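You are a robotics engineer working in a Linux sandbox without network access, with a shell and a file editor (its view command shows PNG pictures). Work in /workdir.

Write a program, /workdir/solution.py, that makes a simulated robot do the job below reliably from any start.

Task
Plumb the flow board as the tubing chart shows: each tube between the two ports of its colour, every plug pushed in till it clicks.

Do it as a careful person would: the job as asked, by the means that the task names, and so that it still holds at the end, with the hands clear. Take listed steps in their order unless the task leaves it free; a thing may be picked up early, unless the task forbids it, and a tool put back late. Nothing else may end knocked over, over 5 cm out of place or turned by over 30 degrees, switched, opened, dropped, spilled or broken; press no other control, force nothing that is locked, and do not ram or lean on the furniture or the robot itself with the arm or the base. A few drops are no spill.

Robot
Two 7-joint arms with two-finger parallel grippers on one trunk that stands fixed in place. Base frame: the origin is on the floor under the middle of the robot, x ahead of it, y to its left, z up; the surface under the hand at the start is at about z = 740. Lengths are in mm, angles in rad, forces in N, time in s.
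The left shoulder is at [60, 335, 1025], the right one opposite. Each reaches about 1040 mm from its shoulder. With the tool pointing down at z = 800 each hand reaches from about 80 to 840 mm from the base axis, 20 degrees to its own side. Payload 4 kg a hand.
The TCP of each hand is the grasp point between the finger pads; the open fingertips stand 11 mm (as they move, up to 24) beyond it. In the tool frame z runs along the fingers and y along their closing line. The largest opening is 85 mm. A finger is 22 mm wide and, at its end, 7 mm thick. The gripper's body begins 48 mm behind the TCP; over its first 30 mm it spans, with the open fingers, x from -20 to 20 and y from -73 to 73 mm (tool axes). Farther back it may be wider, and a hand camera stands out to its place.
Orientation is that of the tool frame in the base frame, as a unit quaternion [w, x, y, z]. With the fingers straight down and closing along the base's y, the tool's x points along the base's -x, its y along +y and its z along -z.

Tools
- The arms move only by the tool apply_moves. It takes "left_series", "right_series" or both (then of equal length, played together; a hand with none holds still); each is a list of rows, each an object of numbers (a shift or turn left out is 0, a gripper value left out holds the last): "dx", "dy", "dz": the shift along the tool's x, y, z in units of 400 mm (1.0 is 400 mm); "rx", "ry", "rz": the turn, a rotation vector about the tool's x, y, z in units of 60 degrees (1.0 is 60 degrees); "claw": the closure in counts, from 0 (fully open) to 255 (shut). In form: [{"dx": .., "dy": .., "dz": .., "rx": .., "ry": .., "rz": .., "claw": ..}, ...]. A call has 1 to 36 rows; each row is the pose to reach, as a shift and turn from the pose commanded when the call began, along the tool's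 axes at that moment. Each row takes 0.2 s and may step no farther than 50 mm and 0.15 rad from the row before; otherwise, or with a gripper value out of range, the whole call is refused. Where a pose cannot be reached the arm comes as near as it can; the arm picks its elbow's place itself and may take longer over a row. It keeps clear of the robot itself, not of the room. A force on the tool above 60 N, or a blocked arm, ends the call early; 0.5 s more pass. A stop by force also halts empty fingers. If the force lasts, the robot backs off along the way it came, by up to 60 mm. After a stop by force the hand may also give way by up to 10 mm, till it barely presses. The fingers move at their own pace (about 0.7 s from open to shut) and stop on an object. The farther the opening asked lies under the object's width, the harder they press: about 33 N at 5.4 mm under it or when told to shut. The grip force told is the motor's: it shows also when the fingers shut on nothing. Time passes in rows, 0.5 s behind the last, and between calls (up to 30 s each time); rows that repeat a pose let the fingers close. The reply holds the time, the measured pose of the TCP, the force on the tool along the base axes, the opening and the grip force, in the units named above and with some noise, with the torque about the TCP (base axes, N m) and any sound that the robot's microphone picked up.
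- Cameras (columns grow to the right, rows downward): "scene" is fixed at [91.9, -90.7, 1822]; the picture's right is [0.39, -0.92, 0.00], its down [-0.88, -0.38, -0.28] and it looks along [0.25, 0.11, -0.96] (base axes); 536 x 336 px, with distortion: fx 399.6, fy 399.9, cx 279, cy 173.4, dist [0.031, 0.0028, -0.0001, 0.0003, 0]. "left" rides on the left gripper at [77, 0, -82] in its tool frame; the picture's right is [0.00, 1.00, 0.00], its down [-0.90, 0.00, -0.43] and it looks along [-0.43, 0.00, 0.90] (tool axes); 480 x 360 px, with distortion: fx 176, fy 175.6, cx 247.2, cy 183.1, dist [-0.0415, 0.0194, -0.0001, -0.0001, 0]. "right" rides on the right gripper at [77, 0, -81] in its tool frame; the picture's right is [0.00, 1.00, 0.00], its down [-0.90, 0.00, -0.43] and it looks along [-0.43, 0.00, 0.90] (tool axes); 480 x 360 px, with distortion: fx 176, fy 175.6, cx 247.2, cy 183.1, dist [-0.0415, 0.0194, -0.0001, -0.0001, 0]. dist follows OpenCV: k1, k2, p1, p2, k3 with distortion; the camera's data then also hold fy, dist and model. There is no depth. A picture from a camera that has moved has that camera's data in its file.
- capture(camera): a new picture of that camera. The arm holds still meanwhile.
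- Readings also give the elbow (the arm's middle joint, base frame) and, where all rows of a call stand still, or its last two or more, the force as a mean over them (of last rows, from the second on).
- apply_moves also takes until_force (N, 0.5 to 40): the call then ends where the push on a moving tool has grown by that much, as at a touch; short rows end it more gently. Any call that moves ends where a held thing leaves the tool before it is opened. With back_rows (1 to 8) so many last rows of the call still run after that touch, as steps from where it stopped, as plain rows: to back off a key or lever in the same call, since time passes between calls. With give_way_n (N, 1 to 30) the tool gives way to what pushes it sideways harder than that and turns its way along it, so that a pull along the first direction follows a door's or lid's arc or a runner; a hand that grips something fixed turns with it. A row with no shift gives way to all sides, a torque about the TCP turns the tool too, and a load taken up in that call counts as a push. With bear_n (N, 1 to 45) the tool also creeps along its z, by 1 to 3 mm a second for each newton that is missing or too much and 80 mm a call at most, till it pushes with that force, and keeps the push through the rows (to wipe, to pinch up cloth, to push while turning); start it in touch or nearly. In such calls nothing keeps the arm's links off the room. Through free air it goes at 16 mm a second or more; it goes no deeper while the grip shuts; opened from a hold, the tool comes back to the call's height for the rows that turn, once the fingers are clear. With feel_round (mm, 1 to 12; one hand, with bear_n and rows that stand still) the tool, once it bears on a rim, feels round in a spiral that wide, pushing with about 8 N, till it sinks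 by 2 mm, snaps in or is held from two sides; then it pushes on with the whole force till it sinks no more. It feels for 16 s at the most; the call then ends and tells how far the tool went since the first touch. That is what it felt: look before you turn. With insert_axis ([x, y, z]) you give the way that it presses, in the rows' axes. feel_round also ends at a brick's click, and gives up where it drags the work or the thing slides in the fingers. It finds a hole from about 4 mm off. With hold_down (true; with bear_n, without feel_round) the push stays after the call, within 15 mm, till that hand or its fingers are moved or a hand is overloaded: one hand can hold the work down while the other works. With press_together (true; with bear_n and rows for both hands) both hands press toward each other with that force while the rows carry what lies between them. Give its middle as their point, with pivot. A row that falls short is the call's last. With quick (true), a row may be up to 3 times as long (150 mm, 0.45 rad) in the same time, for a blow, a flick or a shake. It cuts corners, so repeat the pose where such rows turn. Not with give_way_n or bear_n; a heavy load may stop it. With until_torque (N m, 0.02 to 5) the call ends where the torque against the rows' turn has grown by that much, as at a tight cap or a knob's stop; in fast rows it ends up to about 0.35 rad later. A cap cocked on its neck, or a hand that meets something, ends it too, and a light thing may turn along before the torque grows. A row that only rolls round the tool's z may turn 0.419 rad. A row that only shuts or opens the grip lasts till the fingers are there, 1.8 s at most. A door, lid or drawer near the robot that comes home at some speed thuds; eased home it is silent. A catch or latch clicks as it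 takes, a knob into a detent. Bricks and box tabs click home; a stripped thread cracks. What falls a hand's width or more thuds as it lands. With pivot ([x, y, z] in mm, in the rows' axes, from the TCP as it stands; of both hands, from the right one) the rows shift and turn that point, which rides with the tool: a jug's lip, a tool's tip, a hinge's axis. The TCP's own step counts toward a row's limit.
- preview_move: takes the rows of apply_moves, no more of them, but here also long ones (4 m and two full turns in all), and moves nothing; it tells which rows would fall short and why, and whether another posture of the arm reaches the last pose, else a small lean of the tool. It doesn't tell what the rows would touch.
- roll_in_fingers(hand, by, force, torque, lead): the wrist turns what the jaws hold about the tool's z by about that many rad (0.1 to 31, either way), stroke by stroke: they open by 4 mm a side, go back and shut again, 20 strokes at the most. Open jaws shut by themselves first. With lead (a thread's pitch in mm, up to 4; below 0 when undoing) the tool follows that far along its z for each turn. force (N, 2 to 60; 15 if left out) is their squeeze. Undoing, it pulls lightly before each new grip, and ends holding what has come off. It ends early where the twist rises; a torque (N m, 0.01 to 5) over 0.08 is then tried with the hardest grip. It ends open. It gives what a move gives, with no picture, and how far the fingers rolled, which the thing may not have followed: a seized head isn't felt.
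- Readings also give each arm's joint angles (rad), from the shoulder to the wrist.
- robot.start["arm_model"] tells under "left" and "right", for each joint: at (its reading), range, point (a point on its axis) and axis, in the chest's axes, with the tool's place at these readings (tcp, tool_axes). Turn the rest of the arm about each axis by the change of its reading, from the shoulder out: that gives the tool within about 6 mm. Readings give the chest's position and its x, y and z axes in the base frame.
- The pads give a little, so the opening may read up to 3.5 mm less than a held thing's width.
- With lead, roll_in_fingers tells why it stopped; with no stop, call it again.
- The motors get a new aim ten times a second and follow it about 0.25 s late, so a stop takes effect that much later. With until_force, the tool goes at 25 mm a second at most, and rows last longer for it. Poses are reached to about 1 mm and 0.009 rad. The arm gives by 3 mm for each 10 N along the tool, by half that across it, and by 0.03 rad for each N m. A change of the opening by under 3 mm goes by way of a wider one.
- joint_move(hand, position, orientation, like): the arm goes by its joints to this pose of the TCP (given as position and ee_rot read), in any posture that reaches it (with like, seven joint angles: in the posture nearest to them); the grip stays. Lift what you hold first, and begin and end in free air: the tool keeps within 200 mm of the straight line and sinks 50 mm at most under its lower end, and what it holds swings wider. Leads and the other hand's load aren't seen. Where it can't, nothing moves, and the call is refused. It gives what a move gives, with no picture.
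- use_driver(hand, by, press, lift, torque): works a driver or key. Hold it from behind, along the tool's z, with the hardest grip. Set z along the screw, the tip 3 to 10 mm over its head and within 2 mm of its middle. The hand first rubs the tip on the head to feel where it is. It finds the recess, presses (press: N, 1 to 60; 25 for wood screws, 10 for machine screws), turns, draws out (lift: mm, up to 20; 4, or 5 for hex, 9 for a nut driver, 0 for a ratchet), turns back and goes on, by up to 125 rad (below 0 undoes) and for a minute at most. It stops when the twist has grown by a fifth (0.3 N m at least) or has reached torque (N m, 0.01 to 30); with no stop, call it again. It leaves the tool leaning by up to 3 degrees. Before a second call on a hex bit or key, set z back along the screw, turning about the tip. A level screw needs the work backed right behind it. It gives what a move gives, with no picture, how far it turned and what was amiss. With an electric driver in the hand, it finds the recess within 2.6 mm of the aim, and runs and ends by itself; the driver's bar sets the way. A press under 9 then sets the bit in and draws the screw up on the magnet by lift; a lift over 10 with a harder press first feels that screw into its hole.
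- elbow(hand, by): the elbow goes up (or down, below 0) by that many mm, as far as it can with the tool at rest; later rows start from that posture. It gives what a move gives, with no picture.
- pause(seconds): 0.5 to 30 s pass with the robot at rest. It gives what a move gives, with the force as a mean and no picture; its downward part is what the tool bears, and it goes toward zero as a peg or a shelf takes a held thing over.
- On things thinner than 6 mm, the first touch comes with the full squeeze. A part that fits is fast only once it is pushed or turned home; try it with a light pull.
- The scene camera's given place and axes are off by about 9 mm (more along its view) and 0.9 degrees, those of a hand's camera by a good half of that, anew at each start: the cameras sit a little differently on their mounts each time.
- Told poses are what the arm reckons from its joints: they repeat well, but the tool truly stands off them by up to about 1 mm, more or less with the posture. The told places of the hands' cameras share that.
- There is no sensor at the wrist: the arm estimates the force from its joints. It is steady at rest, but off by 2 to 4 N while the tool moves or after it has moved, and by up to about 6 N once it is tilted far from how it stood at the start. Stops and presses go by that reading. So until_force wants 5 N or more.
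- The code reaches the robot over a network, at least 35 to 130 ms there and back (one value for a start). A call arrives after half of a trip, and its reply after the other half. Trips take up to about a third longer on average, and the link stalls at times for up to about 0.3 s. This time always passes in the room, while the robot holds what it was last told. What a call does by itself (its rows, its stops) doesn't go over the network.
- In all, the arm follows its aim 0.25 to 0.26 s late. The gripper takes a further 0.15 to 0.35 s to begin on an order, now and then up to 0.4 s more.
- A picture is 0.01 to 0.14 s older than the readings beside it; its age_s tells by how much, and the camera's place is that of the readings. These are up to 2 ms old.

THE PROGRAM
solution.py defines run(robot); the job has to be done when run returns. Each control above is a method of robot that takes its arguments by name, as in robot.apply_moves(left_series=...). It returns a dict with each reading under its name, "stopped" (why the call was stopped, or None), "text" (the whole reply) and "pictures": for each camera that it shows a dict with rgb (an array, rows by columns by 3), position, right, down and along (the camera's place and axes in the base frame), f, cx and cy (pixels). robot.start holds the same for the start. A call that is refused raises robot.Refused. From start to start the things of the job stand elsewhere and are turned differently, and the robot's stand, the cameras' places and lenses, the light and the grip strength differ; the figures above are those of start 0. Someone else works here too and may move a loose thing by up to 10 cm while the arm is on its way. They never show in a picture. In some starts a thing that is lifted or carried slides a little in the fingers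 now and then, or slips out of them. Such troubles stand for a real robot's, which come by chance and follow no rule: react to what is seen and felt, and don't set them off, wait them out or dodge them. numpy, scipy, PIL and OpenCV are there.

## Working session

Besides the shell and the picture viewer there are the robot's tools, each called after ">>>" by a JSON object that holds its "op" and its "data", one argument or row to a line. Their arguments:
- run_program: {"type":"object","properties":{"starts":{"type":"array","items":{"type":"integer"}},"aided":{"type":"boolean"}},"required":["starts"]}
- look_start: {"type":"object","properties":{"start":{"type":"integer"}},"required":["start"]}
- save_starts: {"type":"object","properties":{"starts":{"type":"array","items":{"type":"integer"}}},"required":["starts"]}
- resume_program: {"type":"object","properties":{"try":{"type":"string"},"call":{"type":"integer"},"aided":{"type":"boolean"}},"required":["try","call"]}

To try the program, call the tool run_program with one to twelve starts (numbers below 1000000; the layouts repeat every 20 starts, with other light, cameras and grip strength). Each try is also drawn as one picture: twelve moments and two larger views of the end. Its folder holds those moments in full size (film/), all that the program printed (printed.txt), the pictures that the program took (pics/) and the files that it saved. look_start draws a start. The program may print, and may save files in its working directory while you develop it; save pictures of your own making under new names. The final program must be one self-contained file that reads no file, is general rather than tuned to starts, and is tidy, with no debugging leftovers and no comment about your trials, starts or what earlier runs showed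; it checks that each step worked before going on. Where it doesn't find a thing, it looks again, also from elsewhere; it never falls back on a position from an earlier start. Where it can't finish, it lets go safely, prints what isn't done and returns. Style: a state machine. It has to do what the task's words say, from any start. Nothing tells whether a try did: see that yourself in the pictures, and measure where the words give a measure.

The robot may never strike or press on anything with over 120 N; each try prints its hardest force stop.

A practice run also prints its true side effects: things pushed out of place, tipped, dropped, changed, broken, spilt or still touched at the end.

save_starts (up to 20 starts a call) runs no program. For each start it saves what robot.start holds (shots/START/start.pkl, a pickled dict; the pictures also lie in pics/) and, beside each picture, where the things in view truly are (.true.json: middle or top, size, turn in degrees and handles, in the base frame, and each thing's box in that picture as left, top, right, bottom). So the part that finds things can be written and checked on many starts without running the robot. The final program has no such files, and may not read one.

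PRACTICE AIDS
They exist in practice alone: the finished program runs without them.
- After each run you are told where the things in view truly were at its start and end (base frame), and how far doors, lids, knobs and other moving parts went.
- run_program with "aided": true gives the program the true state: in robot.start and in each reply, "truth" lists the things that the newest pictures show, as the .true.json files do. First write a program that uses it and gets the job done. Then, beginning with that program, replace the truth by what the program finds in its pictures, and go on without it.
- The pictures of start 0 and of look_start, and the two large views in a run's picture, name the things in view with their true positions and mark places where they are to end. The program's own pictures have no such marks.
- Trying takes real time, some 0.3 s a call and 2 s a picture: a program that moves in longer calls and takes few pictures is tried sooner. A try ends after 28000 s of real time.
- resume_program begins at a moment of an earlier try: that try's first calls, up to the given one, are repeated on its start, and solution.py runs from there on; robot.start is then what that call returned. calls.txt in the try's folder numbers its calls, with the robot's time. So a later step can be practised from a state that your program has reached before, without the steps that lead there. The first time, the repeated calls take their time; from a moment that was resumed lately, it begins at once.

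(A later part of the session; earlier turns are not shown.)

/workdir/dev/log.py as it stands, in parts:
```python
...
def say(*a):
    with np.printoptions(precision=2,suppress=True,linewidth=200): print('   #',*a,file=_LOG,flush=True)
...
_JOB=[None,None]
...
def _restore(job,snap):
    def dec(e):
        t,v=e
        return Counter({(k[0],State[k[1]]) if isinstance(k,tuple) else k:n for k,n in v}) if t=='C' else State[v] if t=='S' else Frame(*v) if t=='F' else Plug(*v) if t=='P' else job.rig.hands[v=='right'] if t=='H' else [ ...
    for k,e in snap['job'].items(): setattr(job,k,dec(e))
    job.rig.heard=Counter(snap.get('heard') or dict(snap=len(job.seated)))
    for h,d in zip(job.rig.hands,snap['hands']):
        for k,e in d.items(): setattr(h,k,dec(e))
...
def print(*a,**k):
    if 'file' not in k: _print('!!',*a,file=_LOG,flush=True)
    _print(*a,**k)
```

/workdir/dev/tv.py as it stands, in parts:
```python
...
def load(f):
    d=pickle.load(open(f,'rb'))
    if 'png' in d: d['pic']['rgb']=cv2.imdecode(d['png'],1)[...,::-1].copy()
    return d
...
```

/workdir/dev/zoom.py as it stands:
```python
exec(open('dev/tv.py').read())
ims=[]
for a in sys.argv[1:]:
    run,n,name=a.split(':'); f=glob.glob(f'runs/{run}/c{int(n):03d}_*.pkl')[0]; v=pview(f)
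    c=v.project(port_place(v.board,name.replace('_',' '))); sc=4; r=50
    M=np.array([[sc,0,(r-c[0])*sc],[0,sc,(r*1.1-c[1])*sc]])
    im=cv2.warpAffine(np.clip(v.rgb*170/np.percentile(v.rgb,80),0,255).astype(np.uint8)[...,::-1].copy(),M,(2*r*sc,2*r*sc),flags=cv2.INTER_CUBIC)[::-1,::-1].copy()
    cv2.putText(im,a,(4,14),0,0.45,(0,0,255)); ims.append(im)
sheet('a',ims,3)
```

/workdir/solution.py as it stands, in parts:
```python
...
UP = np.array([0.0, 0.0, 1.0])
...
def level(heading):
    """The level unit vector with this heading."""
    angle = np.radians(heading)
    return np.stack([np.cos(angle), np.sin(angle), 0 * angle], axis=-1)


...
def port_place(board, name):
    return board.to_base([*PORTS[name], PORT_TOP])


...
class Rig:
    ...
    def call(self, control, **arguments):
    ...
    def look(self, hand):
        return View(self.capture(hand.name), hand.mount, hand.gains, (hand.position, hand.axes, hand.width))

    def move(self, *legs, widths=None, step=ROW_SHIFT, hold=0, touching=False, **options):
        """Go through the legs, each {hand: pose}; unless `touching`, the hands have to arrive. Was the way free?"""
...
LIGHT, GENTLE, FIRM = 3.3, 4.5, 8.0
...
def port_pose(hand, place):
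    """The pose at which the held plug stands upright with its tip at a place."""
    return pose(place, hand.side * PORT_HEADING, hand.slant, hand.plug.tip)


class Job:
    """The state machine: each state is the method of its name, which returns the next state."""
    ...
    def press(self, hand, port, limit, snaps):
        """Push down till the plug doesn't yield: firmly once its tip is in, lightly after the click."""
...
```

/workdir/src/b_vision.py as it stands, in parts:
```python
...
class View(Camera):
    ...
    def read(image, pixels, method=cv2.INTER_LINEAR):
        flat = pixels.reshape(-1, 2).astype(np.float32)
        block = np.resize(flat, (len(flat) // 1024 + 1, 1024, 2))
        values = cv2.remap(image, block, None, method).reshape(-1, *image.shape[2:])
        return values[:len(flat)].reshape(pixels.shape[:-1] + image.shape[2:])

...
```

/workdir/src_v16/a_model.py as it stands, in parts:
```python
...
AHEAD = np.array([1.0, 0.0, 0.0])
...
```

View /workdir/v/a.png

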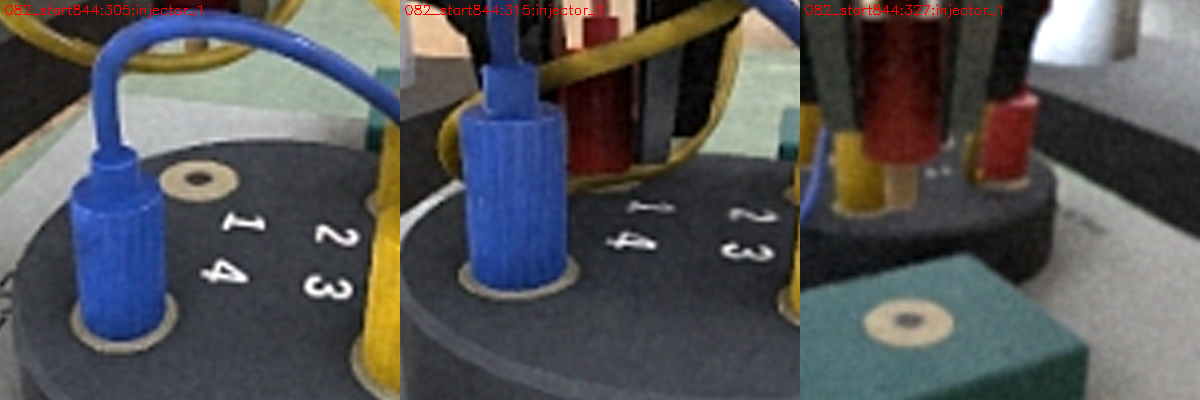

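```bash
cd /workdir && cat > dev/stat_push.py <<'E'
import glob,re,sys
tot=0
for r in sys.argv[1:]:
  for f in sorted(glob.glob(f'runs/{r}_start*/log.txt')):
    tot+=1
    blocks=re.split(r'(?m)^== ',open(f).read())
    prev=False
    for b in blocks:
        if not b.startswith('PLUG_IN'): continue
        p=re.findall(r'# pushed \[([^\]]*)\] (\d)',b)
        if p and (p[0][1]=='0' or prev):
            hand=re.findall(r'moves \| (\w) [^\n]*\n\s+# above',b)
            rings=re.findall(r"'([\w ]+)': array",b)
            caps=re.findall(r'capture c(\d+)',b)
            print(f.split('/')[1],b.split('\n')[0][8:],hand,rings,[(round(float(x.split()[2]),1),c) for x,c in p],caps)
        prev=bool(p) and p[-1][1]=='0'
print(tot)
E
python dev/stat_push.py 058 059 061 062 070 082
```

```text
058_start337 yellow after call 243 ['L'] ['pump', 'injector 1', 'injector 2'] [(-0.7, '0'), (-9.4, '1')] ['245', '252']
058_start337 red after call 286 ['R'] ['injector 1'] [(-7.4, '0'), (-9.8, '0')] ['289', '299']
058_start337 red after call 306 ['R'] ['injector 1'] [(-1.4, '0'), (-11.2, '1')] ['308', '316']
058_start400 yellow after call 261 ['L'] ['pump', 'injector 1', 'injector 2'] [(-8.5, '0'), (-8.7, '1')] ['263', '273']
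058_start402 yellow after call 246 ['L'] ['pump', 'injector 1', 'injector 2'] [(-0.2, '0'), (-9.7, '1')] ['248', '255']
058_start402 red after call 321 ['L'] ['pump'] [(0.1, '0'), (-9.8, '1')] ['323', '330']
058_start403 red after call 285 ['R'] ['pump', 'injector 1'] [(-9.2, '0'), (-11.5, '1')] ['288', '298']
058_start404 green after call 149 ['L'] ['cell in'] [(-0.3, '0'), (-8.8, '1')] ['151', '158']
058_start404 yellow after call 269 ['L'] ['pump', 'injector 1', 'injector 2'] [(-0.9, '0'), (-9.2, '1')] ['271', '278']
058_start404 red after call 336 ['R'] ['injector 1'] [(-8.4, '0'), (-10.6, '1')] ['339', '349']
058_start407 red after call 290 ['R'] ['pump', 'injector 1'] [(-7.4, '0'), (-8.4, '1')] ['293', '303']
058_start408 green after call 135 ['L'] ['cell in'] [(-1.3, '0'), (-10.0, '1')] ['137', '144']
058_start409 blue after call 189 ['R'] ['injector 2', 'injector 3', 'injector 4'] [(-0.7, '0'), (-10.2, '1')] ['192', '199']
058_start409 yellow after call 246 ['R'] ['pump', 'injector 1', 'injector 2', 'injector 3'] [(-1.4, '0'), (-10.2, '1')] ['249', '256']
058_start409 red after call 305 ['R'] ['pump', 'injector 1'] [(-8.0, '0'), (-9.2, '0')] ['308', '318']
058_start409 red after call 325 ['R'] ['pump', 'injector 1'] [(-1.0, '0'), (-10.3, '1')] ['327', '335']
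058_start410 blue after call 209 ['L'] ['injector 1', 'injector 2', 'injector 3', 'injector 4'] [(-1.2, '0'), (-9.6, '1')] ['211', '218']
059_start411 blue after call 190 ['L'] ['injector 1', 'injector 2', 'injector 3', 'injector 4'] [(-0.2, '0'), (-8.8, '1')] ['192', '199']
059_start412 yellow after call 260 ['L'] ['pump', 'injector 1', 'injector 2'] [(-0.5, '0'), (-9.4, '1')] ['262', '269']
059_start412 red after call 303 ['R'] ['injector 1'] [(-0.2, '0'), (-7.1, '0')] ['306', '313']
059_start412 red after call 320 ['R'] ['injector 1'] [(-8.0, '0'), (-8.8, '0')] ['322', '333']
059_start412 red after call 356 ['R'] ['injector 1'] [(-7.9, '0'), (-8.9, '1')] ['359', '370']
059_start413 red after call 292 ['R'] ['pump', 'injector 1'] [(-8.3, '0'), (-10.9, '0')] ['295', '305']
059_start413 red after call 312 ['R'] ['pump', 'injector 1'] [(-10.8, '0'), (-9.9, '0')] ['314', '326']
059_start413 red after call 349 ['R'] ['pump', 'injector 1'] [(-10.3, '1')] ['352']
059_start414 green after call 120 ['R'] ['cell in'] [(0.7, '0'), (-9.3, '1')] ['123', '130']
059_start415 yellow after call 273 ['L'] ['pump', 'injector 1', 'injector 2'] [(-1.2, '0'), (-10.5, '1')] ['275', '282']
059_start415 red after call 318 ['R'] ['pump'] [(-9.1, '0'), (-11.2, '0')] ['322', '332']
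059_start415 red after call 339 ['R'] ['pump'] [(-10.8, '0'), (-11.1, '0')] ['341', '353']
059_start415 red after call 376 ['R'] ['pump', 'injector 1'] [(-10.0, '1')] ['379']
059_start416 black after call 77 ['L'] ['injector 4', 'cell in'] [(-5.3, '0'), (-12.3, '0')] ['079', '088']
059_start416 black after call 101 ['L'] ['injector 4', 'cell in'] [(-12.3, '0'), (-12.5, '0')] ['103', '115']
059_start416 black after call 150 ['R'] ['cell in', 'cell out'] [(-10.0, '1')] ['153']
059_start416 yellow after call 332 ['L'] ['pump', 'injector 1', 'injector 2'] [(-1.1, '0'), (-10.3, '1')] ['334', '341']
059_start417 green after call 135 ['L'] ['cell in'] [(-1.1, '0'), (-10.2, '1')] ['137', '144']
059_start417 red after call 292 ['R'] ['injector 1'] [(-8.0, '0'), (-8.6, '0')] ['295', '305']
059_start417 red after call 312 ['R'] ['injector 1'] [(-8.6, '0'), (-9.3, '0')] ['314', '325']
059_start417 red after call 348 ['R'] ['pump', 'injector 1'] [(-9.1, '1')] ['351']
059_start417 red after call 363 ['L'] ['pump'] [(-1.0, '0'), (-10.3, '1')] ['365', '372']
059_start419 yellow after call 271 ['L'] ['pump', 'injector 1'] [(-8.7, '0'), (-9.1, '1')] ['273', '283']
059_start420 green after call 152 ['L'] ['cell in'] [(-0.8, '0'), (-10.5, '1')] ['154', '161']
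059_start420 yellow after call 267 ['L'] ['pump', 'injector 1', 'injector 2'] [(-0.1, '0'), (-9.6, '1')] ['269', '276']
059_start421 yellow after call 263 ['L'] ['pump', 'injector 1', 'injector 2'] [(-0.6, '0'), (-10.1, '1')] ['265', '272']
059_start422 yellow after call 231 ['R'] ['pump', 'injector 1', 'injector 2', 'injector 3'] [(0.7, '0'), (-9.1, '1')] ['234', '240']
059_start422 red after call 305 ['R'] ['pump', 'injector 1'] [(-7.9, '0'), (-7.7, '0')] ['308', '318']
059_start422 red after call 325 ['R'] ['pump'] [(-9.3, '1')] ['327']
061_start429 blue after call 205 ['L'] ['injector 1', 'injector 2', 'injector 3', 'injector 4'] [(-0.3, '0'), (-9.9, '1')] ['207', '214']
061_start431 blue after call 174 ['R'] ['injector 3', 'injector 4'] [(-0.6, '0'), (-9.6, '1')] ['178', '185']
061_start431 yellow after call 235 ['R'] ['pump', 'injector 1', 'injector 3'] [(-6.6, '0'), (-9.1, '1')] ['239', '248']
061_start431 red after call 311 ['L'] ['pump'] [(-0.5, '0'), (-10.2, '1')] ['313', '320']
061_start432 black after call 77 ['L'] ['injector 4', 'cell in'] [(0.4, '0'), (-6.2, '0')] ['079', '086']
061_start432 black after call 97 ['L'] ['injector 4', 'cell in'] [(-1.0, '0'), (-5.4, '0')] ['099', '107']
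061_start432 black after call 142 ['R'] ['cell in', 'cell out'] [(-10.2, '1')] ['145']
061_start432 green after call 232 ['L'] ['cell in'] [(-1.0, '0'), (-10.5, '1')] ['234', '241']
061_start432 yellow after call 387 ['L'] ['pump', 'injector 1', 'injector 2'] [(-0.4, '0'), (-9.2, '1')] ['389', '396']
061_start432 red after call 446 ['L'] ['pump'] [(-0.6, '0'), (-10.5, '1')] ['448', '455']
061_start433 yellow after call 231 ['R'] ['injector 1', 'injector 2', 'injector 3'] [(-0.3, '0'), (-8.6, '0')] ['235', '242']
061_start433 yellow after call 249 ['R'] ['injector 3'] [(-1.0, '0'), (-11.2, '1')] ['251', '259']
061_start433 yellow after call 266 ['L'] ['pump', 'injector 1'] [(2.0, '0'), (-9.3, '1')] ['268', '274']
061_start434 blue after call 181 ['R'] ['injector 3', 'injector 4'] [(-0.9, '0'), (-9.1, '1')] ['184', '191']
061_start434 yellow after call 271 ['L'] ['pump', 'injector 1', 'injector 2'] [(-1.0, '0'), (-10.5, '1')] ['273', '280']
061_start436 black after call 79 ['L'] ['injector 4', 'cell in'] [(-4.6, '0'), (-9.2, '0')] ['081', '090']
061_start436 black after call 101 ['L'] ['injector 4', 'cell in'] [(-5.3, '0'), (-10.3, '0')] ['103', '113']
061_start436 black after call 148 ['R'] ['cell in', 'cell out'] [(-9.7, '1')] ['151']
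061_start436 green after call 220 ['L'] [] [(-0.7, '0'), (-10.2, '1')] ['222', '229']
061_start436 yellow after call 326 ['R'] ['pump', 'injector 1', 'injector 2', 'injector 3'] [(-7.8, '0'), (-9.8, '0')] ['329', '339']
061_start436 yellow after call 346 ['R'] ['pump', 'injector 1', 'injector 2', 'injector 3'] [(-1.9, '0'), (-10.2, '1')] ['348', '356']
061_start437 black after call 87 ['L'] ['injector 4', 'cell in'] [(-0.2, '0'), (-9.9, '1')] ['089', '096']
061_start437 green after call 156 ['L'] ['cell in'] [(-0.1, '0'), (-9.5, '1')] ['158', '165']
061_start437 yellow after call 254 ['R'] ['pump', 'injector 1', 'injector 2', 'injector 3'] [(0.3, '0'), (-9.3, '1')] ['258', '265']
061_start442 yellow after call 243 ['L'] ['pump', 'injector 1'] [(-8.0, '0'), (-8.2, '1')] ['245', '255']
062_start425 blue after call 210 ['R'] ['injector 2', 'injector 3', 'injector 4'] [(-0.5, '0'), (-9.7, '1')] ['213', '220']
062_start425 red after call 325 ['R'] ['injector 1'] [(-8.9, '0'), (-10.6, '0')] ['329', '339']
062_start425 red after call 346 ['R'] ['pump', 'injector 1'] [(-12.3, '1')] ['348']
062_start425 red after call 362 ['L'] ['pump'] [(-1.1, '0'), (-10.1, '1')] ['364', '371']
062_start426 yellow after call 259 ['L'] ['pump', 'injector 1'] [(-0.9, '0'), (-10.5, '1')] ['261', '268']
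062_start427 green after call 133 ['L'] ['cell in'] [(-0.6, '0'), (-10.2, '1')] ['135', '142']
062_start428 yellow after call 245 ['R'] ['pump', 'injector 1', 'injector 2', 'injector 3'] [(-1.1, '0'), (-9.7, '0')] ['248', '255']
062_start428 yellow after call 262 ['R'] ['pump', 'injector 1', 'injector 3'] [(-9.6, '0'), (-9.8, '0')] ['264', '275']
062_start428 yellow after call 298 ['R'] ['injector 3'] [(-9.0, '1')] ['301']
062_start438 green after call 135 ['L'] ['cell in'] [(-1.3, '0'), (-10.9, '1')] ['137', '144']
062_start439 green after call 132 ['L'] ['cell in'] [(-0.9, '0'), (-10.3, '1')] ['134', '141']
062_start439 red after call 311 ['R'] ['pump'] [(0.1, '0'), (-9.5, '1')] ['315', '322']
062_start440 yellow after call 245 ['L'] ['pump', 'injector 1', 'injector 2'] [(-8.6, '0'), (-9.0, '1')] ['247', '257']
062_start456 black after call 75 ['L'] ['cell in'] [(-4.3, '0'), (-6.6, '0')] ['077', '086']
062_start456 black after call 97 ['L'] ['cell in'] [(-8.7, '0'), (-12.5, '0')] ['099', '110']
062_start456 black after call 187 ['R'] ['cell in', 'cell out'] [(-10.2, '1')] ['190']
062_start456 black after call 202 ['L'] ['cell in'] [(-2.9, '0'), (-10.5, '0')] ['204', '213']
062_start456 black after call 224 ['L'] ['cell in'] [(-3.9, '0'), (-10.6, '0')] ['226', '236']
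062_start456 black after call 277 ['R'] ['cell in', 'cell out'] [(-10.4, '1')] ['280']
062_start456 black after call 292 ['L'] ['cell in'] [(-1.1, '0'), (-10.6, '1')] ['294', '302']
062_start456 yellow after call 466 ['L'] ['pump', 'injector 1', 'injector 2'] [(0.2, '0'), (-8.4, '1')] ['468', '475']
062_start456 red after call 530 ['R'] ['pump', 'injector 1'] [(-0.9, '0'), (-10.5, '1')] ['533', '540']
070_start622 green after call 135 ['L'] ['cell in'] [(-0.6, '0'), (-6.5, '0')] ['137', '144']
070_start622 green after call 155 ['L'] ['cell in'] [(-1.2, '0'), (-7.1, '0')] ['157', '165']
070_start622 green after call 200 ['R'] ['cell in'] [(-10.1, '1')] ['203']
070_start622 yellow after call 313 ['R'] ['injector 1', 'injector 2', 'injector 3'] [(0.3, '0'), (-9.1, '1')] ['316', '323']
070_start622 yellow after call 332 ['L'] ['pump', 'injector 1', 'injector 2'] [(-0.5, '0'), (-9.1, '1')] ['334', '341']
070_start639 yellow after call 297 ['L'] ['pump', 'injector 1'] [(0.2, '0'), (-8.1, '1')] ['299', '306']
070_start674 yellow after call 233 ['R'] ['pump', 'injector 1', 'injector 2', 'injector 3'] [(-0.8, '0'), (-10.4, '1')] ['236', '243']
070_start674 yellow after call 250 ['L'] ['pump', 'injector 1', 'injector 2'] [(0.2, '0'), (-9.3, '1')] ['252', '259']
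070_start681 green after call 135 ['R'] ['cell in'] [(0.5, '0'), (-9.3, '1')] ['138', '144']
070_start682 yellow after call 245 ['L'] ['pump', 'injector 1', 'injector 2'] [(-1.1, '0'), (-9.2, '1')] ['247', '254']
070_start703 black after call 79 ['L'] ['injector 4', 'cell in'] [(-2.0, '0'), (-11.4, '1')] ['081', '088']
070_start704 blue after call 205 ['L'] ['injector 1', 'injector 2', 'injector 3', 'injector 4'] [(-1.3, '0'), (-10.8, '1')] ['207', '214']
070_start704 red after call 309 ['R'] ['injector 1'] [(-0.4, '0'), (-7.7, '0')] ['313', '320']
070_start704 red after call 327 ['R'] ['injector 1'] [(-0.6, '0'), (-9.9, '1')] ['329', '337']
070_start708 black after call 63 ['R'] ['cell in', 'cell out'] [(1.6, '0'), (-8.1, '1')] ['066', '072']
082_start842 blue after call 175 ['R'] ['injector 3', 'injector 4'] [(-6.5, '0'), (-10.4, '1')] ['178', '187']
082_start842 red after call 327 ['L'] [] [(-8.1, '0'), (-9.4, '1')] ['329', '339']
082_start843 green after call 119 ['R'] ['cell in'] [(-0.2, '0'), (-10.2, '1')] ['122', '129']
082_start843 green after call 136 ['L'] ['cell in'] [(-6.2, '0'), (-9.8, '1')] ['138', '147']
082_start844 red after call 301 ['R'] ['pump', 'injector 1'] [(-8.6, '0'), (-11.6, '1')] ['305', '315']
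082_start845 red after call 329 ['R'] ['injector 1'] [(-8.0, '0'), (-9.6, '0')] ['333', '343']
082_start845 red after call 350 ['R'] ['injector 1'] [(-11.1, '1')] ['353']
082_start846 yellow after call 254 ['R'] ['pump', 'injector 1', 'injector 2', 'injector 3'] [(0.5, '0'), (-9.0, '1')] ['257', '263']
082_start846 yellow after call 270 ['L'] ['pump', 'injector 1', 'injector 2'] [(-0.4, '0'), (-10.0, '1')] ['272', '279']
082_start847 green after call 133 ['L'] ['cell in'] [(-1.3, '0'), (-10.0, '1')] ['135', '142']
082_start848 blue after call 191 ['R'] ['injector 3', 'injector 4'] [(-0.4, '0'), (-10.3, '1')] ['194', '201']
082_start848 yellow after call 247 ['R'] ['pump', 'injector 1', 'injector 2', 'injector 3'] [(0.2, '0'), (-9.3, '1')] ['250', '257']
082_start848 yellow after call 264 ['L'] ['pump', 'injector 1', 'injector 2'] [(-1.1, '0'), (-10.6, '1')] ['266', '273']
082_start849 green after call 133 ['L'] ['cell in'] [(-1.0, '0'), (-9.4, '1')] ['135', '142']
082_start849 yellow after call 236 ['R'] ['pump', 'injector 1', 'injector 2', 'injector 3'] [(-1.0, '0'), (-9.0, '1')] ['239', '246']
082_start850 yellow after call 255 ['R'] ['injector 1', 'injector 2', 'injector 3'] [(-0.0, '0'), (-9.7, '1')] ['258', '265']
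082_start851 yellow after call 237 ['R'] ['pump', 'injector 1', 'injector 2', 'injector 3'] [(-0.3, '0'), (-9.8, '1')] ['240', '247']
72
```

```bash
cd /workdir && python dev/zoom.py 058_start400:273:injector_2 058_start403:298:injector_1 058_start404:349:injector_1 058_start407:303:injector_1 059_start412:370:injector_1 059_start419:283:injector_2 061_start431:248:injector_3 061_start442:255:injector_2 062_start440:257:injector_2 082_start842:187:column_in 082_start842:339:pump 082_start843:147:cell_in && python -c "
import cv2; im=cv2.imread('v/a.png'); cv2.imwrite('v/a.png',cv2.resize(im,None,fx=.8,fy=.8,interpolation=cv2.INTER_AREA))"
```

```text
(no output)
```

View /workdir/v/a.png

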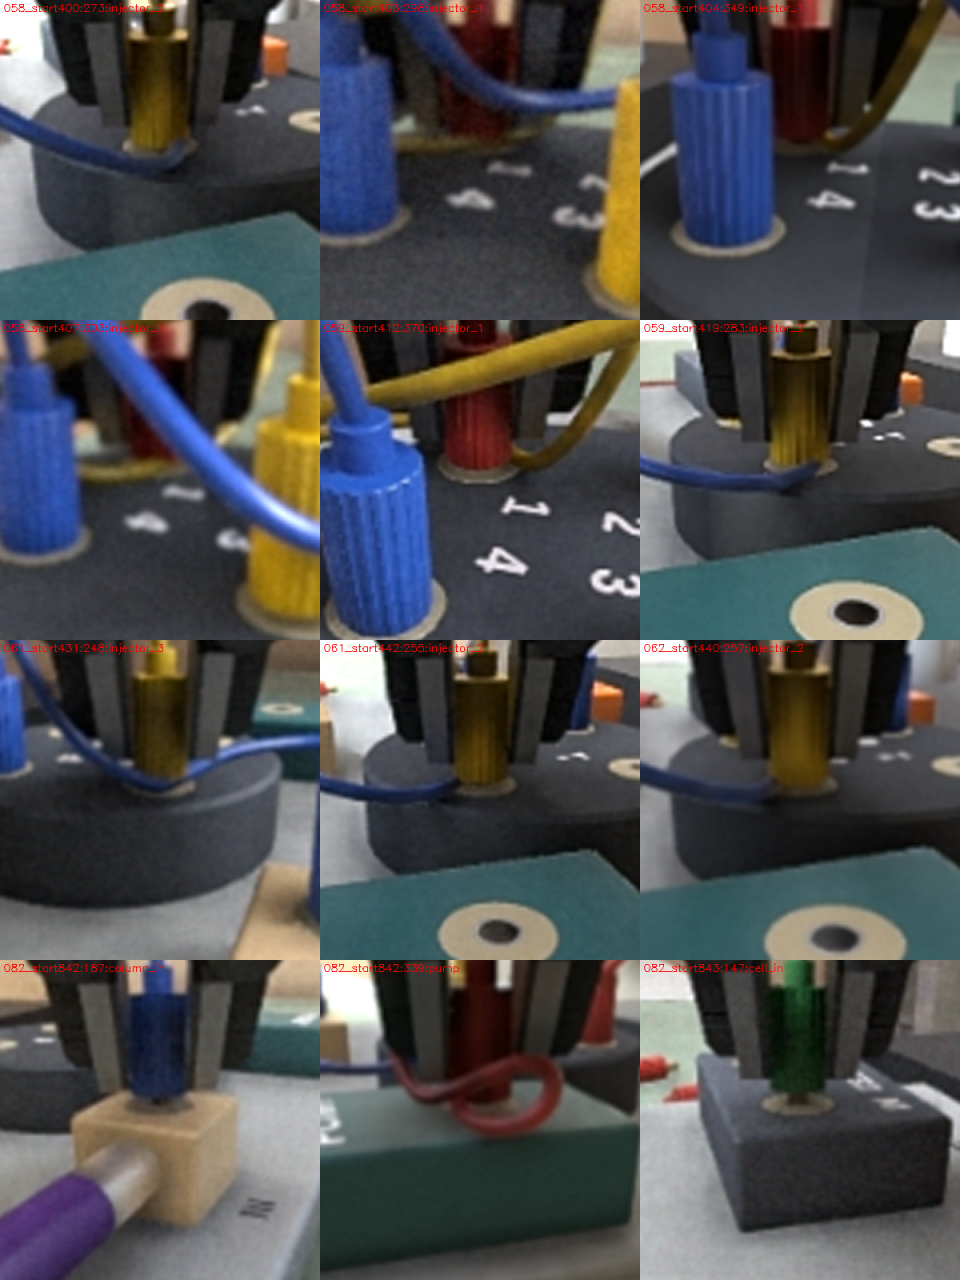

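```bash
cd /workdir && cat mk.py; ls dev; cat dev/devtail.py 2>/dev/null | head -90
```

```text
"""mk.py final | dev [stop-expr] [run call]"""
import sys,re,pickle,base64
src=''.join(open(f'/workdir/src/{n}.py').read() for n in('a_model','b_vision','c_robot','d_job'))
if sys.argv[1]=='final':
    src=re.sub(r'(?m)^ *say\(.*\n','',src)
else:
    stop=sys.argv[2] if len(sys.argv)>2 else 'False'; res=None
    if len(sys.argv)>3: res=base64.b64encode(pickle.dumps(pickle.load(open(sys.argv[3]+'/snaps.pkl','rb'))[int(sys.argv[4])])).decode()
    src+=open('/workdir/dev/log.py').read()+f'_RESUME={res!r}\n_STOP=lambda job,state: {stop}\n'
compile(src,'solution.py','exec'); open('/workdir/solution.py','w').write(src)
ba7.pkl
base.py
boardtr.py
caps.py
catches.py
chart503.py
chartall.py
chartcol.py
charts.pkl
e1.py
e2.py
e3.py
e4.py
e5.py
e6.py
ed.py
elb.py
ends.py
evboard.py
evboard2.py
evboard3.py
evhang.py
evheld.py
evpick.py
evring.py
evring2.py
fk.py
fp.py
geo.py
hangs.py
inhand.py
inj1.py
jumps.py
kin.py
light.npy
light.py
light2.py
log.py
loops.py
loops2.py
loopv.py
lying.py
m7.pkl
nc.py
picks.py
pinch.py
pm.py
ports.py
pr.sh
probe0.py
probe1.py
probe2.py
probe3.py
probe4.py
probe5.py
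probe6.py
probe7.py
probe8.py
prv.py
pushes.py
seated.py
seek.py
seek2.py
show.py
stat_push.py
sv.py
tilts.py
tr.py
tv.py
unused.py
x.py
x1.py
x2.py
x_noose.py
x_pop.py
x_pop2.py
x_sweep.py
zoom.py
```

```bash
cd /workdir && cat dev/log.py | tail -50; cat > dev/x_circ.py <<'E'
"""x_circ.py RUN SNAPCALL HAND PORT BODYFILE"""
import sys,subprocess,pickle,base64
subprocess.run(['python','mk.py','dev','False'])
sn=pickle.load(open(f'runs/{sys.argv[1]}/snaps.pkl','rb'))[int(sys.argv[2])]
open('solution.py','a').write(f'''
def run(robot):
    import base64
    job=Job(robot); rig=job.rig; _JOB[:]=job,'X'
    _restore(job,_pk.loads(base64.b64decode({base64.b64encode(pickle.dumps(sn)).decode()!r})))
    L,R=job.hands
    rig.call("pause",seconds=0.5)
    hand={sys.argv[3]}; port=port_place(hand.board,{sys.argv[4]!r})
'''+''.join('    '+l for l in open(sys.argv[5])))
E
cat > /tmp/c.py <<'E'
def go(*pts,**k):
    ok=rig.move(*({hand:port_pose(hand,port+p)} for p in pts),step=8,touching=True,until_force=12,**k); say(ok,hand.tip-port); rig.look(hand)
go(3*UP)
go(*[20*level(hand.heading+a)+2*UP for a in range(0,421,30)])
go(3*UP,hold=1)
s=rig.heard['snap']
job.press(hand,port,GENTLE,s); rig.look(hand)
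E
python dev/x_circ.py 082_start844 301 R 'injector 1' /tmp/c.py
```

```text
    if control=='capture':
        c=kw['camera']; pic=rep['pictures'][c]; h=[x for x in self.hands if x.name==c]
        name='c%03d_%s'%(_N[0],c)
        d=dict(pic={k:v for k,v in pic.items() if k!='rgb'},png=cv2.imencode('.png',pic['rgb'][...,::-1])[1],state={k:v for k,v in _ST.items() if k!='arm_model'})
        if h: d.update(mount=h[0].mount,gains=h[0].gains,board=h[0].board and (*h[0].board.origin,h[0].board.yaw),plug=h[0].plug and (h[0].plug.middle,h[0].plug.axis))
        j=_JOB[0]; d.update(colour=getattr(j,'colour',None),chart=j.chart and (*j.chart.origin,j.chart.yaw),step=_JOB[1])
        _pk.dump(d,open(name+'.pkl','wb')); print(head,name,file=_LOG,flush=True)
    else:
        hs=[h for h in self.hands if h.name+'_series' in kw or kw.get('hand')==h.name]
        extra=[x for x in rep['text'].split('\n') if not x.startswith(('left_','right_','chest','time','left joints','right joints'))]
        opts={k:v for k,v in kw.items() if k in('until_force','bear_n','feel_round','seconds')}
        print(head,*['| %s %s h%.0f r%.0f l%.0f F%s w%.1f g%.0f q%s'%(h.name[0].upper(),h.position.tolist(),h.heading,h.roll,h.lean,np.round(_ST[h.name+'_force']).astype(int).tolist(),h.width,_ST[h.name+'_grasp_force'],np.round(_ST[h.name+'_joint angles'],1).tolist()) for h in hs],opts or '',extra or '',file=_LOG,flush=True)
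    return rep
Rig.call=_logged
_JOB=[None,None]
def _snap(job):
    def fr(f): return f and (*f.origin,f.yaw)
    def enc(v):
        if isinstance(v,Frame): return ('F',fr(v))
        if isinstance(v,Plug): return ('P',(v.middle,v.axis,v.score))
        if isinstance(v,Hand): return ('H',v.name)
        if isinstance(v,State): return ('S',v.name)
        if isinstance(v,Counter): return ('C',[((k[0],k[1].name) if isinstance(k,tuple) else k,n) for k,n in v.items()])
        if isinstance(v,list): return ('L',[enc(x) for x in v])
        return ('V',set(v) if isinstance(v,set) else v)
    return dict(heard=dict(job.rig.heard),job={k:enc(v) for k,v in vars(job).items() if k not in('rig','hands')},hands=[{k:enc(v) for k,v in vars(h).items()} for h in job.rig.hands])
def _restore(job,snap):
    def dec(e):
        t,v=e
        return Counter({(k[0],State[k[1]]) if isinstance(k,tuple) else k:n for k,n in v}) if t=='C' else State[v] if t=='S' else Frame(*v) if t=='F' else Plug(*v) if t=='P' else job.rig.hands[v=='right'] if t=='H' else [dec(x) for x in v] if t=='L' else v
    for k,e in snap['job'].items(): setattr(job,k,dec(e))
    job.rig.heard=Counter(snap.get('heard') or dict(snap=len(job.seated)))
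    for h,d in zip(job.rig.hands,snap['hands']):
        for k,e in d.items(): setattr(h,k,dec(e))
_SNAPS={}
_step=Job.step
def _lstep(self,state):
    _JOB[:]=self,state.name
    if _RESUME and not _SNAPS:
        import base64
        snap=_pk.loads(base64.b64decode(_RESUME)); _restore(self,snap); state=State[snap['state']]; _N[0]=snap['n']; _JOB[1]=state.name
    _SNAPS[_N[0]]=dict(_snap(self),state=state.name,n=_N[0]); _pk.dump(_SNAPS,open('snaps.pkl','wb'))
    print('==',state.name,getattr(self,'colour',None),'after call',_N[0],file=_LOG,flush=True)
    if _STOP(self,state): return State.DONE
    return _step(self,state)
Job.step=_lstep
_print=print
def print(*a,**k):
    if 'file' not in k: _print('!!',*a,file=_LOG,flush=True)
    _print(*a,**k)
```

>>> {"op": "resume_program", "data": {
  "try": "082_start844",
  "call": 314
}}

```text
start 844: the program ran to its end; ended at 610 s after 16 calls; force stops 0; side effects: flow red tube a is still touched; flow red tube b is still touched; flow yellow tube is still touched; flow blue tube is still touched; picture: runs/083_start844/film.png
truly, at the start (base frame, mm): red tube middle [494.0, -227.0, 744.0]; red tube plug middle [396.0, -233.0, 747.0], turned 110.0 degrees; red tube plug middle [423.0, -293.0, 747.0], turned -172.0 degrees; yellow tube middle [542.0, -231.0, 743.0]; yellow tube plug middle [554.0, -74.0, 747.0], turned -4.0 degrees; yellow tube plug middle [525.0, -388.0, 747.0], turned 168.0 degrees; blue tube middle [393.0, -307.0, 743.0]; blue tube plug middle [296.0, -318.0, 747.0], turned 114.0 degrees; blue tube plug middle [325.0, -378.0, 747.0], turned 114.0 degrees; green tube middle [447.0, 356.0, 743.0]; green tube plug middle [365.0, 408.0, 747.0], turned 76.0 degrees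; green tube plug middle [350.0, 344.0, 747.0], turned 76.0 degrees; black tube middle [477.0, 209.0, 743.0]; black tube plug middle [399.0, 269.0, 747.0], turned 70.0 degrees; black tube plug middle [379.0, 206.0, 747.0], turned 75.0 degrees; flow board middle [388.0, -8.0, 762.0], turned -84.0 degrees
truly, at the end (base frame, mm): red tube middle [376.0, 145.0, 896.0]; red tube plug middle [347.0, 231.0, 880.0], turned 84.0 degrees; red tube plug middle [347.0, 66.0, 795.0], turned -69.0 degrees; yellow tube middle [371.0, 61.0, 818.0]; yellow tube plug middle [393.0, 70.0, 795.0], turned 70.0 degrees; yellow tube plug middle [398.0, 24.0, 795.0], turned -70.0 degrees; blue tube middle [428.0, 40.0, 805.0]; blue tube plug middle [352.0, 19.0, 796.0], turned 93.0 degrees; green tube middle [418.0, -151.0, 873.0]; green tube plug middle [382.0, -94.0, 795.0], turned 70.0 degrees; green tube plug middle [462.0, -146.0, 795.0], turned -90.0 degrees; black tube middle [389.0, -76.0, 805.0]; black tube plug middle [324.0, -55.0, 795.0], turned 59.0 degrees; black tube plug middle [386.0, -139.0, 795.0], turned -98.0 degrees; flow board middle [388.0, -8.0, 762.0], turned -84.0 degrees; tubing chart middle [684.0, -6.0, 873.0], turned -88.0 degrees
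```

```bash
cd /workdir; cat > dev/zall.sh <<'E'
#!/bin/bash
# zall.sh RUN port
grep '#' runs/$1/log.txt | cut -c1-150
python dev/zoom.py $(ls runs/$1/c*_[lr]*.pkl | sed -E "s#.*/c([0-9]+)_.*#$1:\1:$2#")
python -c "
import cv2; im=cv2.imread('v/a.png'); cv2.imwrite('v/a.png',cv2.resize(im,None,fx=.7,fy=.7,interpolation=cv2.INTER_AREA))"
E
chmod +x dev/zall.sh; sed -i "s/sheet('a',ims,3)/sheet('a',ims,4)/" dev/zoom.py; dev/zall.sh 083_start844 injector_1
```

```text
   # True [-0.23 -1.04  1.62]
   # True [19.49 -3.67  2.41]
   # True [-0.36  0.46  2.29]
   # press [-0.01  0.52 -1.1 ] 0.10000000000002274
   # press [-0.07  0.47 -3.11] 1.6000000000000227
   # press [-0.14  0.63 -5.24] 2.900000000000091
   # press [-0.06  0.75 -6.49] 5.100000000000023
   # press [ 0.02  0.65 -8.24] 6.800000000000068
   # press [  0.42   0.65 -10.34] 8.200000000000045
   # pushed [  0.42   0.65 -10.34] 1
```

View /workdir/v/a.png

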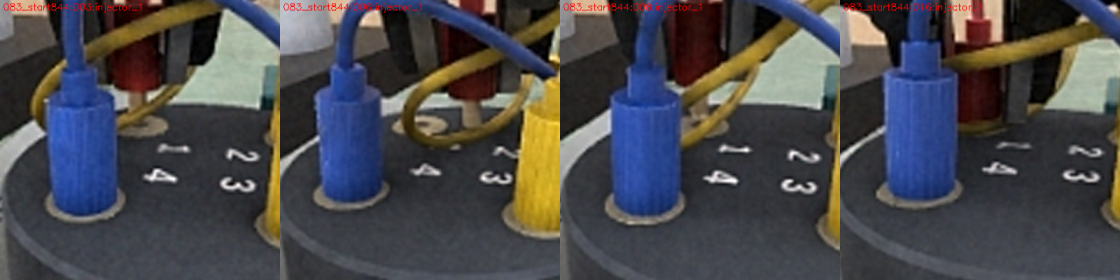

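```bash
cd /workdir && cat > /tmp/c.py <<'E'
def go(*pts,**k):
    ok=rig.move(*({hand:port_pose(hand,port+p)} for p in pts),step=8,touching=True,until_force=12,**k); say(ok,hand.tip-port); rig.look(hand)
go(45*UP,45*UP-45*AHEAD)
go(3*UP-45*AHEAD,3*UP+18*AHEAD)
go(3*UP,hold=1)
s=rig.heard['snap']
job.press(hand,port,GENTLE,s); rig.look(hand)
E
python dev/x_circ.py 082_start844 301 R 'injector 1' /tmp/c.py
```

```text
(no output)
```

>>> {"op": "resume_program", "data": {
  "try": "082_start844",
  "call": 314
}}

```text
start 844: the program ran to its end; ended at 610 s after 15 calls; force stops 0; side effects: flow red tube a is still touched; flow red tube b is still touched; flow yellow tube is still touched; flow blue tube is still touched; picture: runs/084_start844/film.png
truly, at the start (base frame, mm): red tube middle [494.0, -227.0, 744.0]; red tube plug middle [396.0, -233.0, 747.0], turned 110.0 degrees; red tube plug middle [423.0, -293.0, 747.0], turned -172.0 degrees; yellow tube middle [542.0, -231.0, 743.0]; yellow tube plug middle [554.0, -74.0, 747.0], turned -4.0 degrees; yellow tube plug middle [525.0, -388.0, 747.0], turned 168.0 degrees; blue tube middle [393.0, -307.0, 743.0]; blue tube plug middle [296.0, -318.0, 747.0], turned 114.0 degrees; blue tube plug middle [325.0, -378.0, 747.0], turned 114.0 degrees; green tube middle [447.0, 356.0, 743.0]; green tube plug middle [365.0, 408.0, 747.0], turned 76.0 degrees; green tube plug middle [350.0, 344.0, 747.0], turned 76.0 degrees; black tube middle [477.0, 209.0, 743.0]; black tube plug middle [399.0, 269.0, 747.0], turned 70.0 degrees; black tube plug middle [379.0, 206.0, 747.0], turned 75.0 degrees; flow board middle [388.0, -8.0, 762.0], turned -84.0 degrees
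truly, at the end (base frame, mm): red tube middle [375.0, 145.0, 898.0]; red tube plug middle [347.0, 231.0, 880.0], turned 84.0 degrees; red tube plug middle [347.0, 66.0, 797.0], turned -69.0 degrees; yellow tube middle [369.0, 61.0, 817.0]; yellow tube plug middle [393.0, 70.0, 795.0], turned 70.0 degrees; yellow tube plug middle [398.0, 24.0, 795.0], turned -70.0 degrees; blue tube middle [425.0, 39.0, 806.0]; blue tube plug middle [352.0, 19.0, 795.0], turned 93.0 degrees; blue tube plug middle [450.0, -22.0, 795.0], turned -72.0 degrees; green tube middle [417.0, -152.0, 873.0]; green tube plug middle [462.0, -146.0, 795.0], turned -90.0 degrees; black tube middle [389.0, -76.0, 805.0]; black tube plug middle [324.0, -55.0, 795.0], turned 59.0 degrees; black tube plug middle [386.0, -139.0, 795.0], turned -98.0 degrees; flow board middle [388.0, -8.0, 762.0], turned -84.0 degrees; tubing chart middle [684.0, -6.0, 873.0], turned -88.0 degrees
```

```bash
cd /workdir; dev/zall.sh 084_start844 injector_1
```

```text
   # True [-45.96  -0.14  43.49]
   # True [18.45 -1.13  3.36]
   # True [0.58 0.46 2.72]
   # press [ 0.03  0.44 -1.05] -0.2999999999999545
   # press [ 0.06  0.58 -3.23] 1.0
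   # press [ 0.14  0.69 -5.17] 2.5
   # press [ 0.02  0.7  -6.42] 4.7000000000000455
   # press [ 0.02  0.7  -8.32] 6.300000000000068
   # press [ 0.19  0.92 -8.87] 9.200000000000045
   # pushed [ 0.19  0.92 -8.87] 0
```

View /workdir/v/a.png

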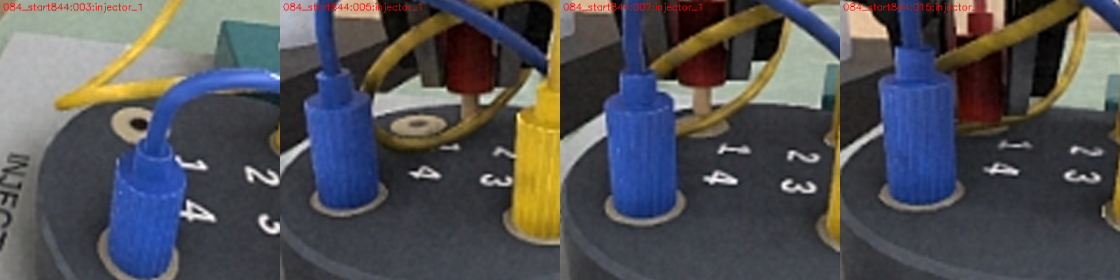

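```bash
cd /workdir && cat > /tmp/c.py <<'E'
def go(*pts,**k):
    ok=rig.move(*({hand:port_pose(hand,port+p)} for p in pts),step=8,touching=True,until_force=12,**k); say(ok,hand.tip-port); rig.look(hand)
d=level(hand.heading+180)
go(45*UP,45*UP-30*d)
go(3*UP-16*d,3*UP+22*d)
go(8*UP,3*UP,hold=1)
s=rig.heard['snap']
job.press(hand,port,GENTLE,s); rig.look(hand)
E
python dev/x_circ.py 082_start844 301 R 'injector 1' /tmp/c.py
```

```text
(no output)
```

>>> {"op": "resume_program", "data": {
  "try": "082_start844",
  "call": 314
}}

```text
start 844: the program ran to its end; ended at 608 s after 14 calls; force stops 0; side effects: flow red tube a is still touched; flow red tube b is still touched; flow yellow tube is still touched; flow blue tube is still touched; picture: runs/085_start844/film.png
truly, at the start (base frame, mm): red tube middle [494.0, -227.0, 744.0]; red tube plug middle [396.0, -233.0, 747.0], turned 110.0 degrees; red tube plug middle [423.0, -293.0, 747.0], turned -172.0 degrees; yellow tube middle [542.0, -231.0, 743.0]; yellow tube plug middle [554.0, -74.0, 747.0], turned -4.0 degrees; yellow tube plug middle [525.0, -388.0, 747.0], turned 168.0 degrees; blue tube middle [393.0, -307.0, 743.0]; blue tube plug middle [296.0, -318.0, 747.0], turned 114.0 degrees; blue tube plug middle [325.0, -378.0, 747.0], turned 114.0 degrees; green tube middle [447.0, 356.0, 743.0]; green tube plug middle [365.0, 408.0, 747.0], turned 76.0 degrees; green tube plug middle [350.0, 344.0, 747.0], turned 76.0 degrees; black tube middle [477.0, 209.0, 743.0]; black tube plug middle [399.0, 269.0, 747.0], turned 70.0 degrees; black tube plug middle [379.0, 206.0, 747.0], turned 75.0 degrees; flow board middle [388.0, -8.0, 762.0], turned -84.0 degrees
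truly, at the end (base frame, mm): red tube middle [374.0, 144.0, 898.0]; red tube plug middle [347.0, 231.0, 880.0], turned 84.0 degrees; red tube plug middle [347.0, 66.0, 796.0], turned -69.0 degrees; yellow tube middle [364.0, 61.0, 820.0]; yellow tube plug middle [393.0, 70.0, 795.0], turned 70.0 degrees; yellow tube plug middle [397.0, 24.0, 795.0], turned -70.0 degrees; blue tube middle [425.0, 40.0, 806.0]; blue tube plug middle [352.0, 19.0, 795.0], turned 93.0 degrees; blue tube plug middle [450.0, -22.0, 795.0], turned -72.0 degrees; green tube middle [417.0, -152.0, 873.0]; green tube plug middle [462.0, -146.0, 795.0], turned -90.0 degrees; black tube middle [389.0, -76.0, 805.0]; black tube plug middle [324.0, -55.0, 795.0], turned 59.0 degrees; black tube plug middle [386.0, -139.0, 795.0], turned -98.0 degrees; flow board middle [388.0, -8.0, 762.0], turned -84.0 degrees; tubing chart middle [684.0, -6.0, 873.0], turned -88.0 degrees
```

```bash
cd /workdir; dev/zall.sh 085_start844 injector_1
```

```text
   # True [  9.8  -28.57  43.26]
   # True [-7.34 20.48  3.27]
   # True [ 0.08 -0.4   2.68]
   # press [-0.13 -0.28 -0.81] 0.0
   # press [ 0.15  0.24 -2.86] 1.400000000000091
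   # press [ 0.15  0.34 -4.96] 2.800000000000068
   # press [ 0.24  0.23 -6.31] 4.900000000000091
   # press [ 0.13  0.15 -9.7 ] 5.0
   # pushed [ 0.13  0.15 -9.7 ] 1
```

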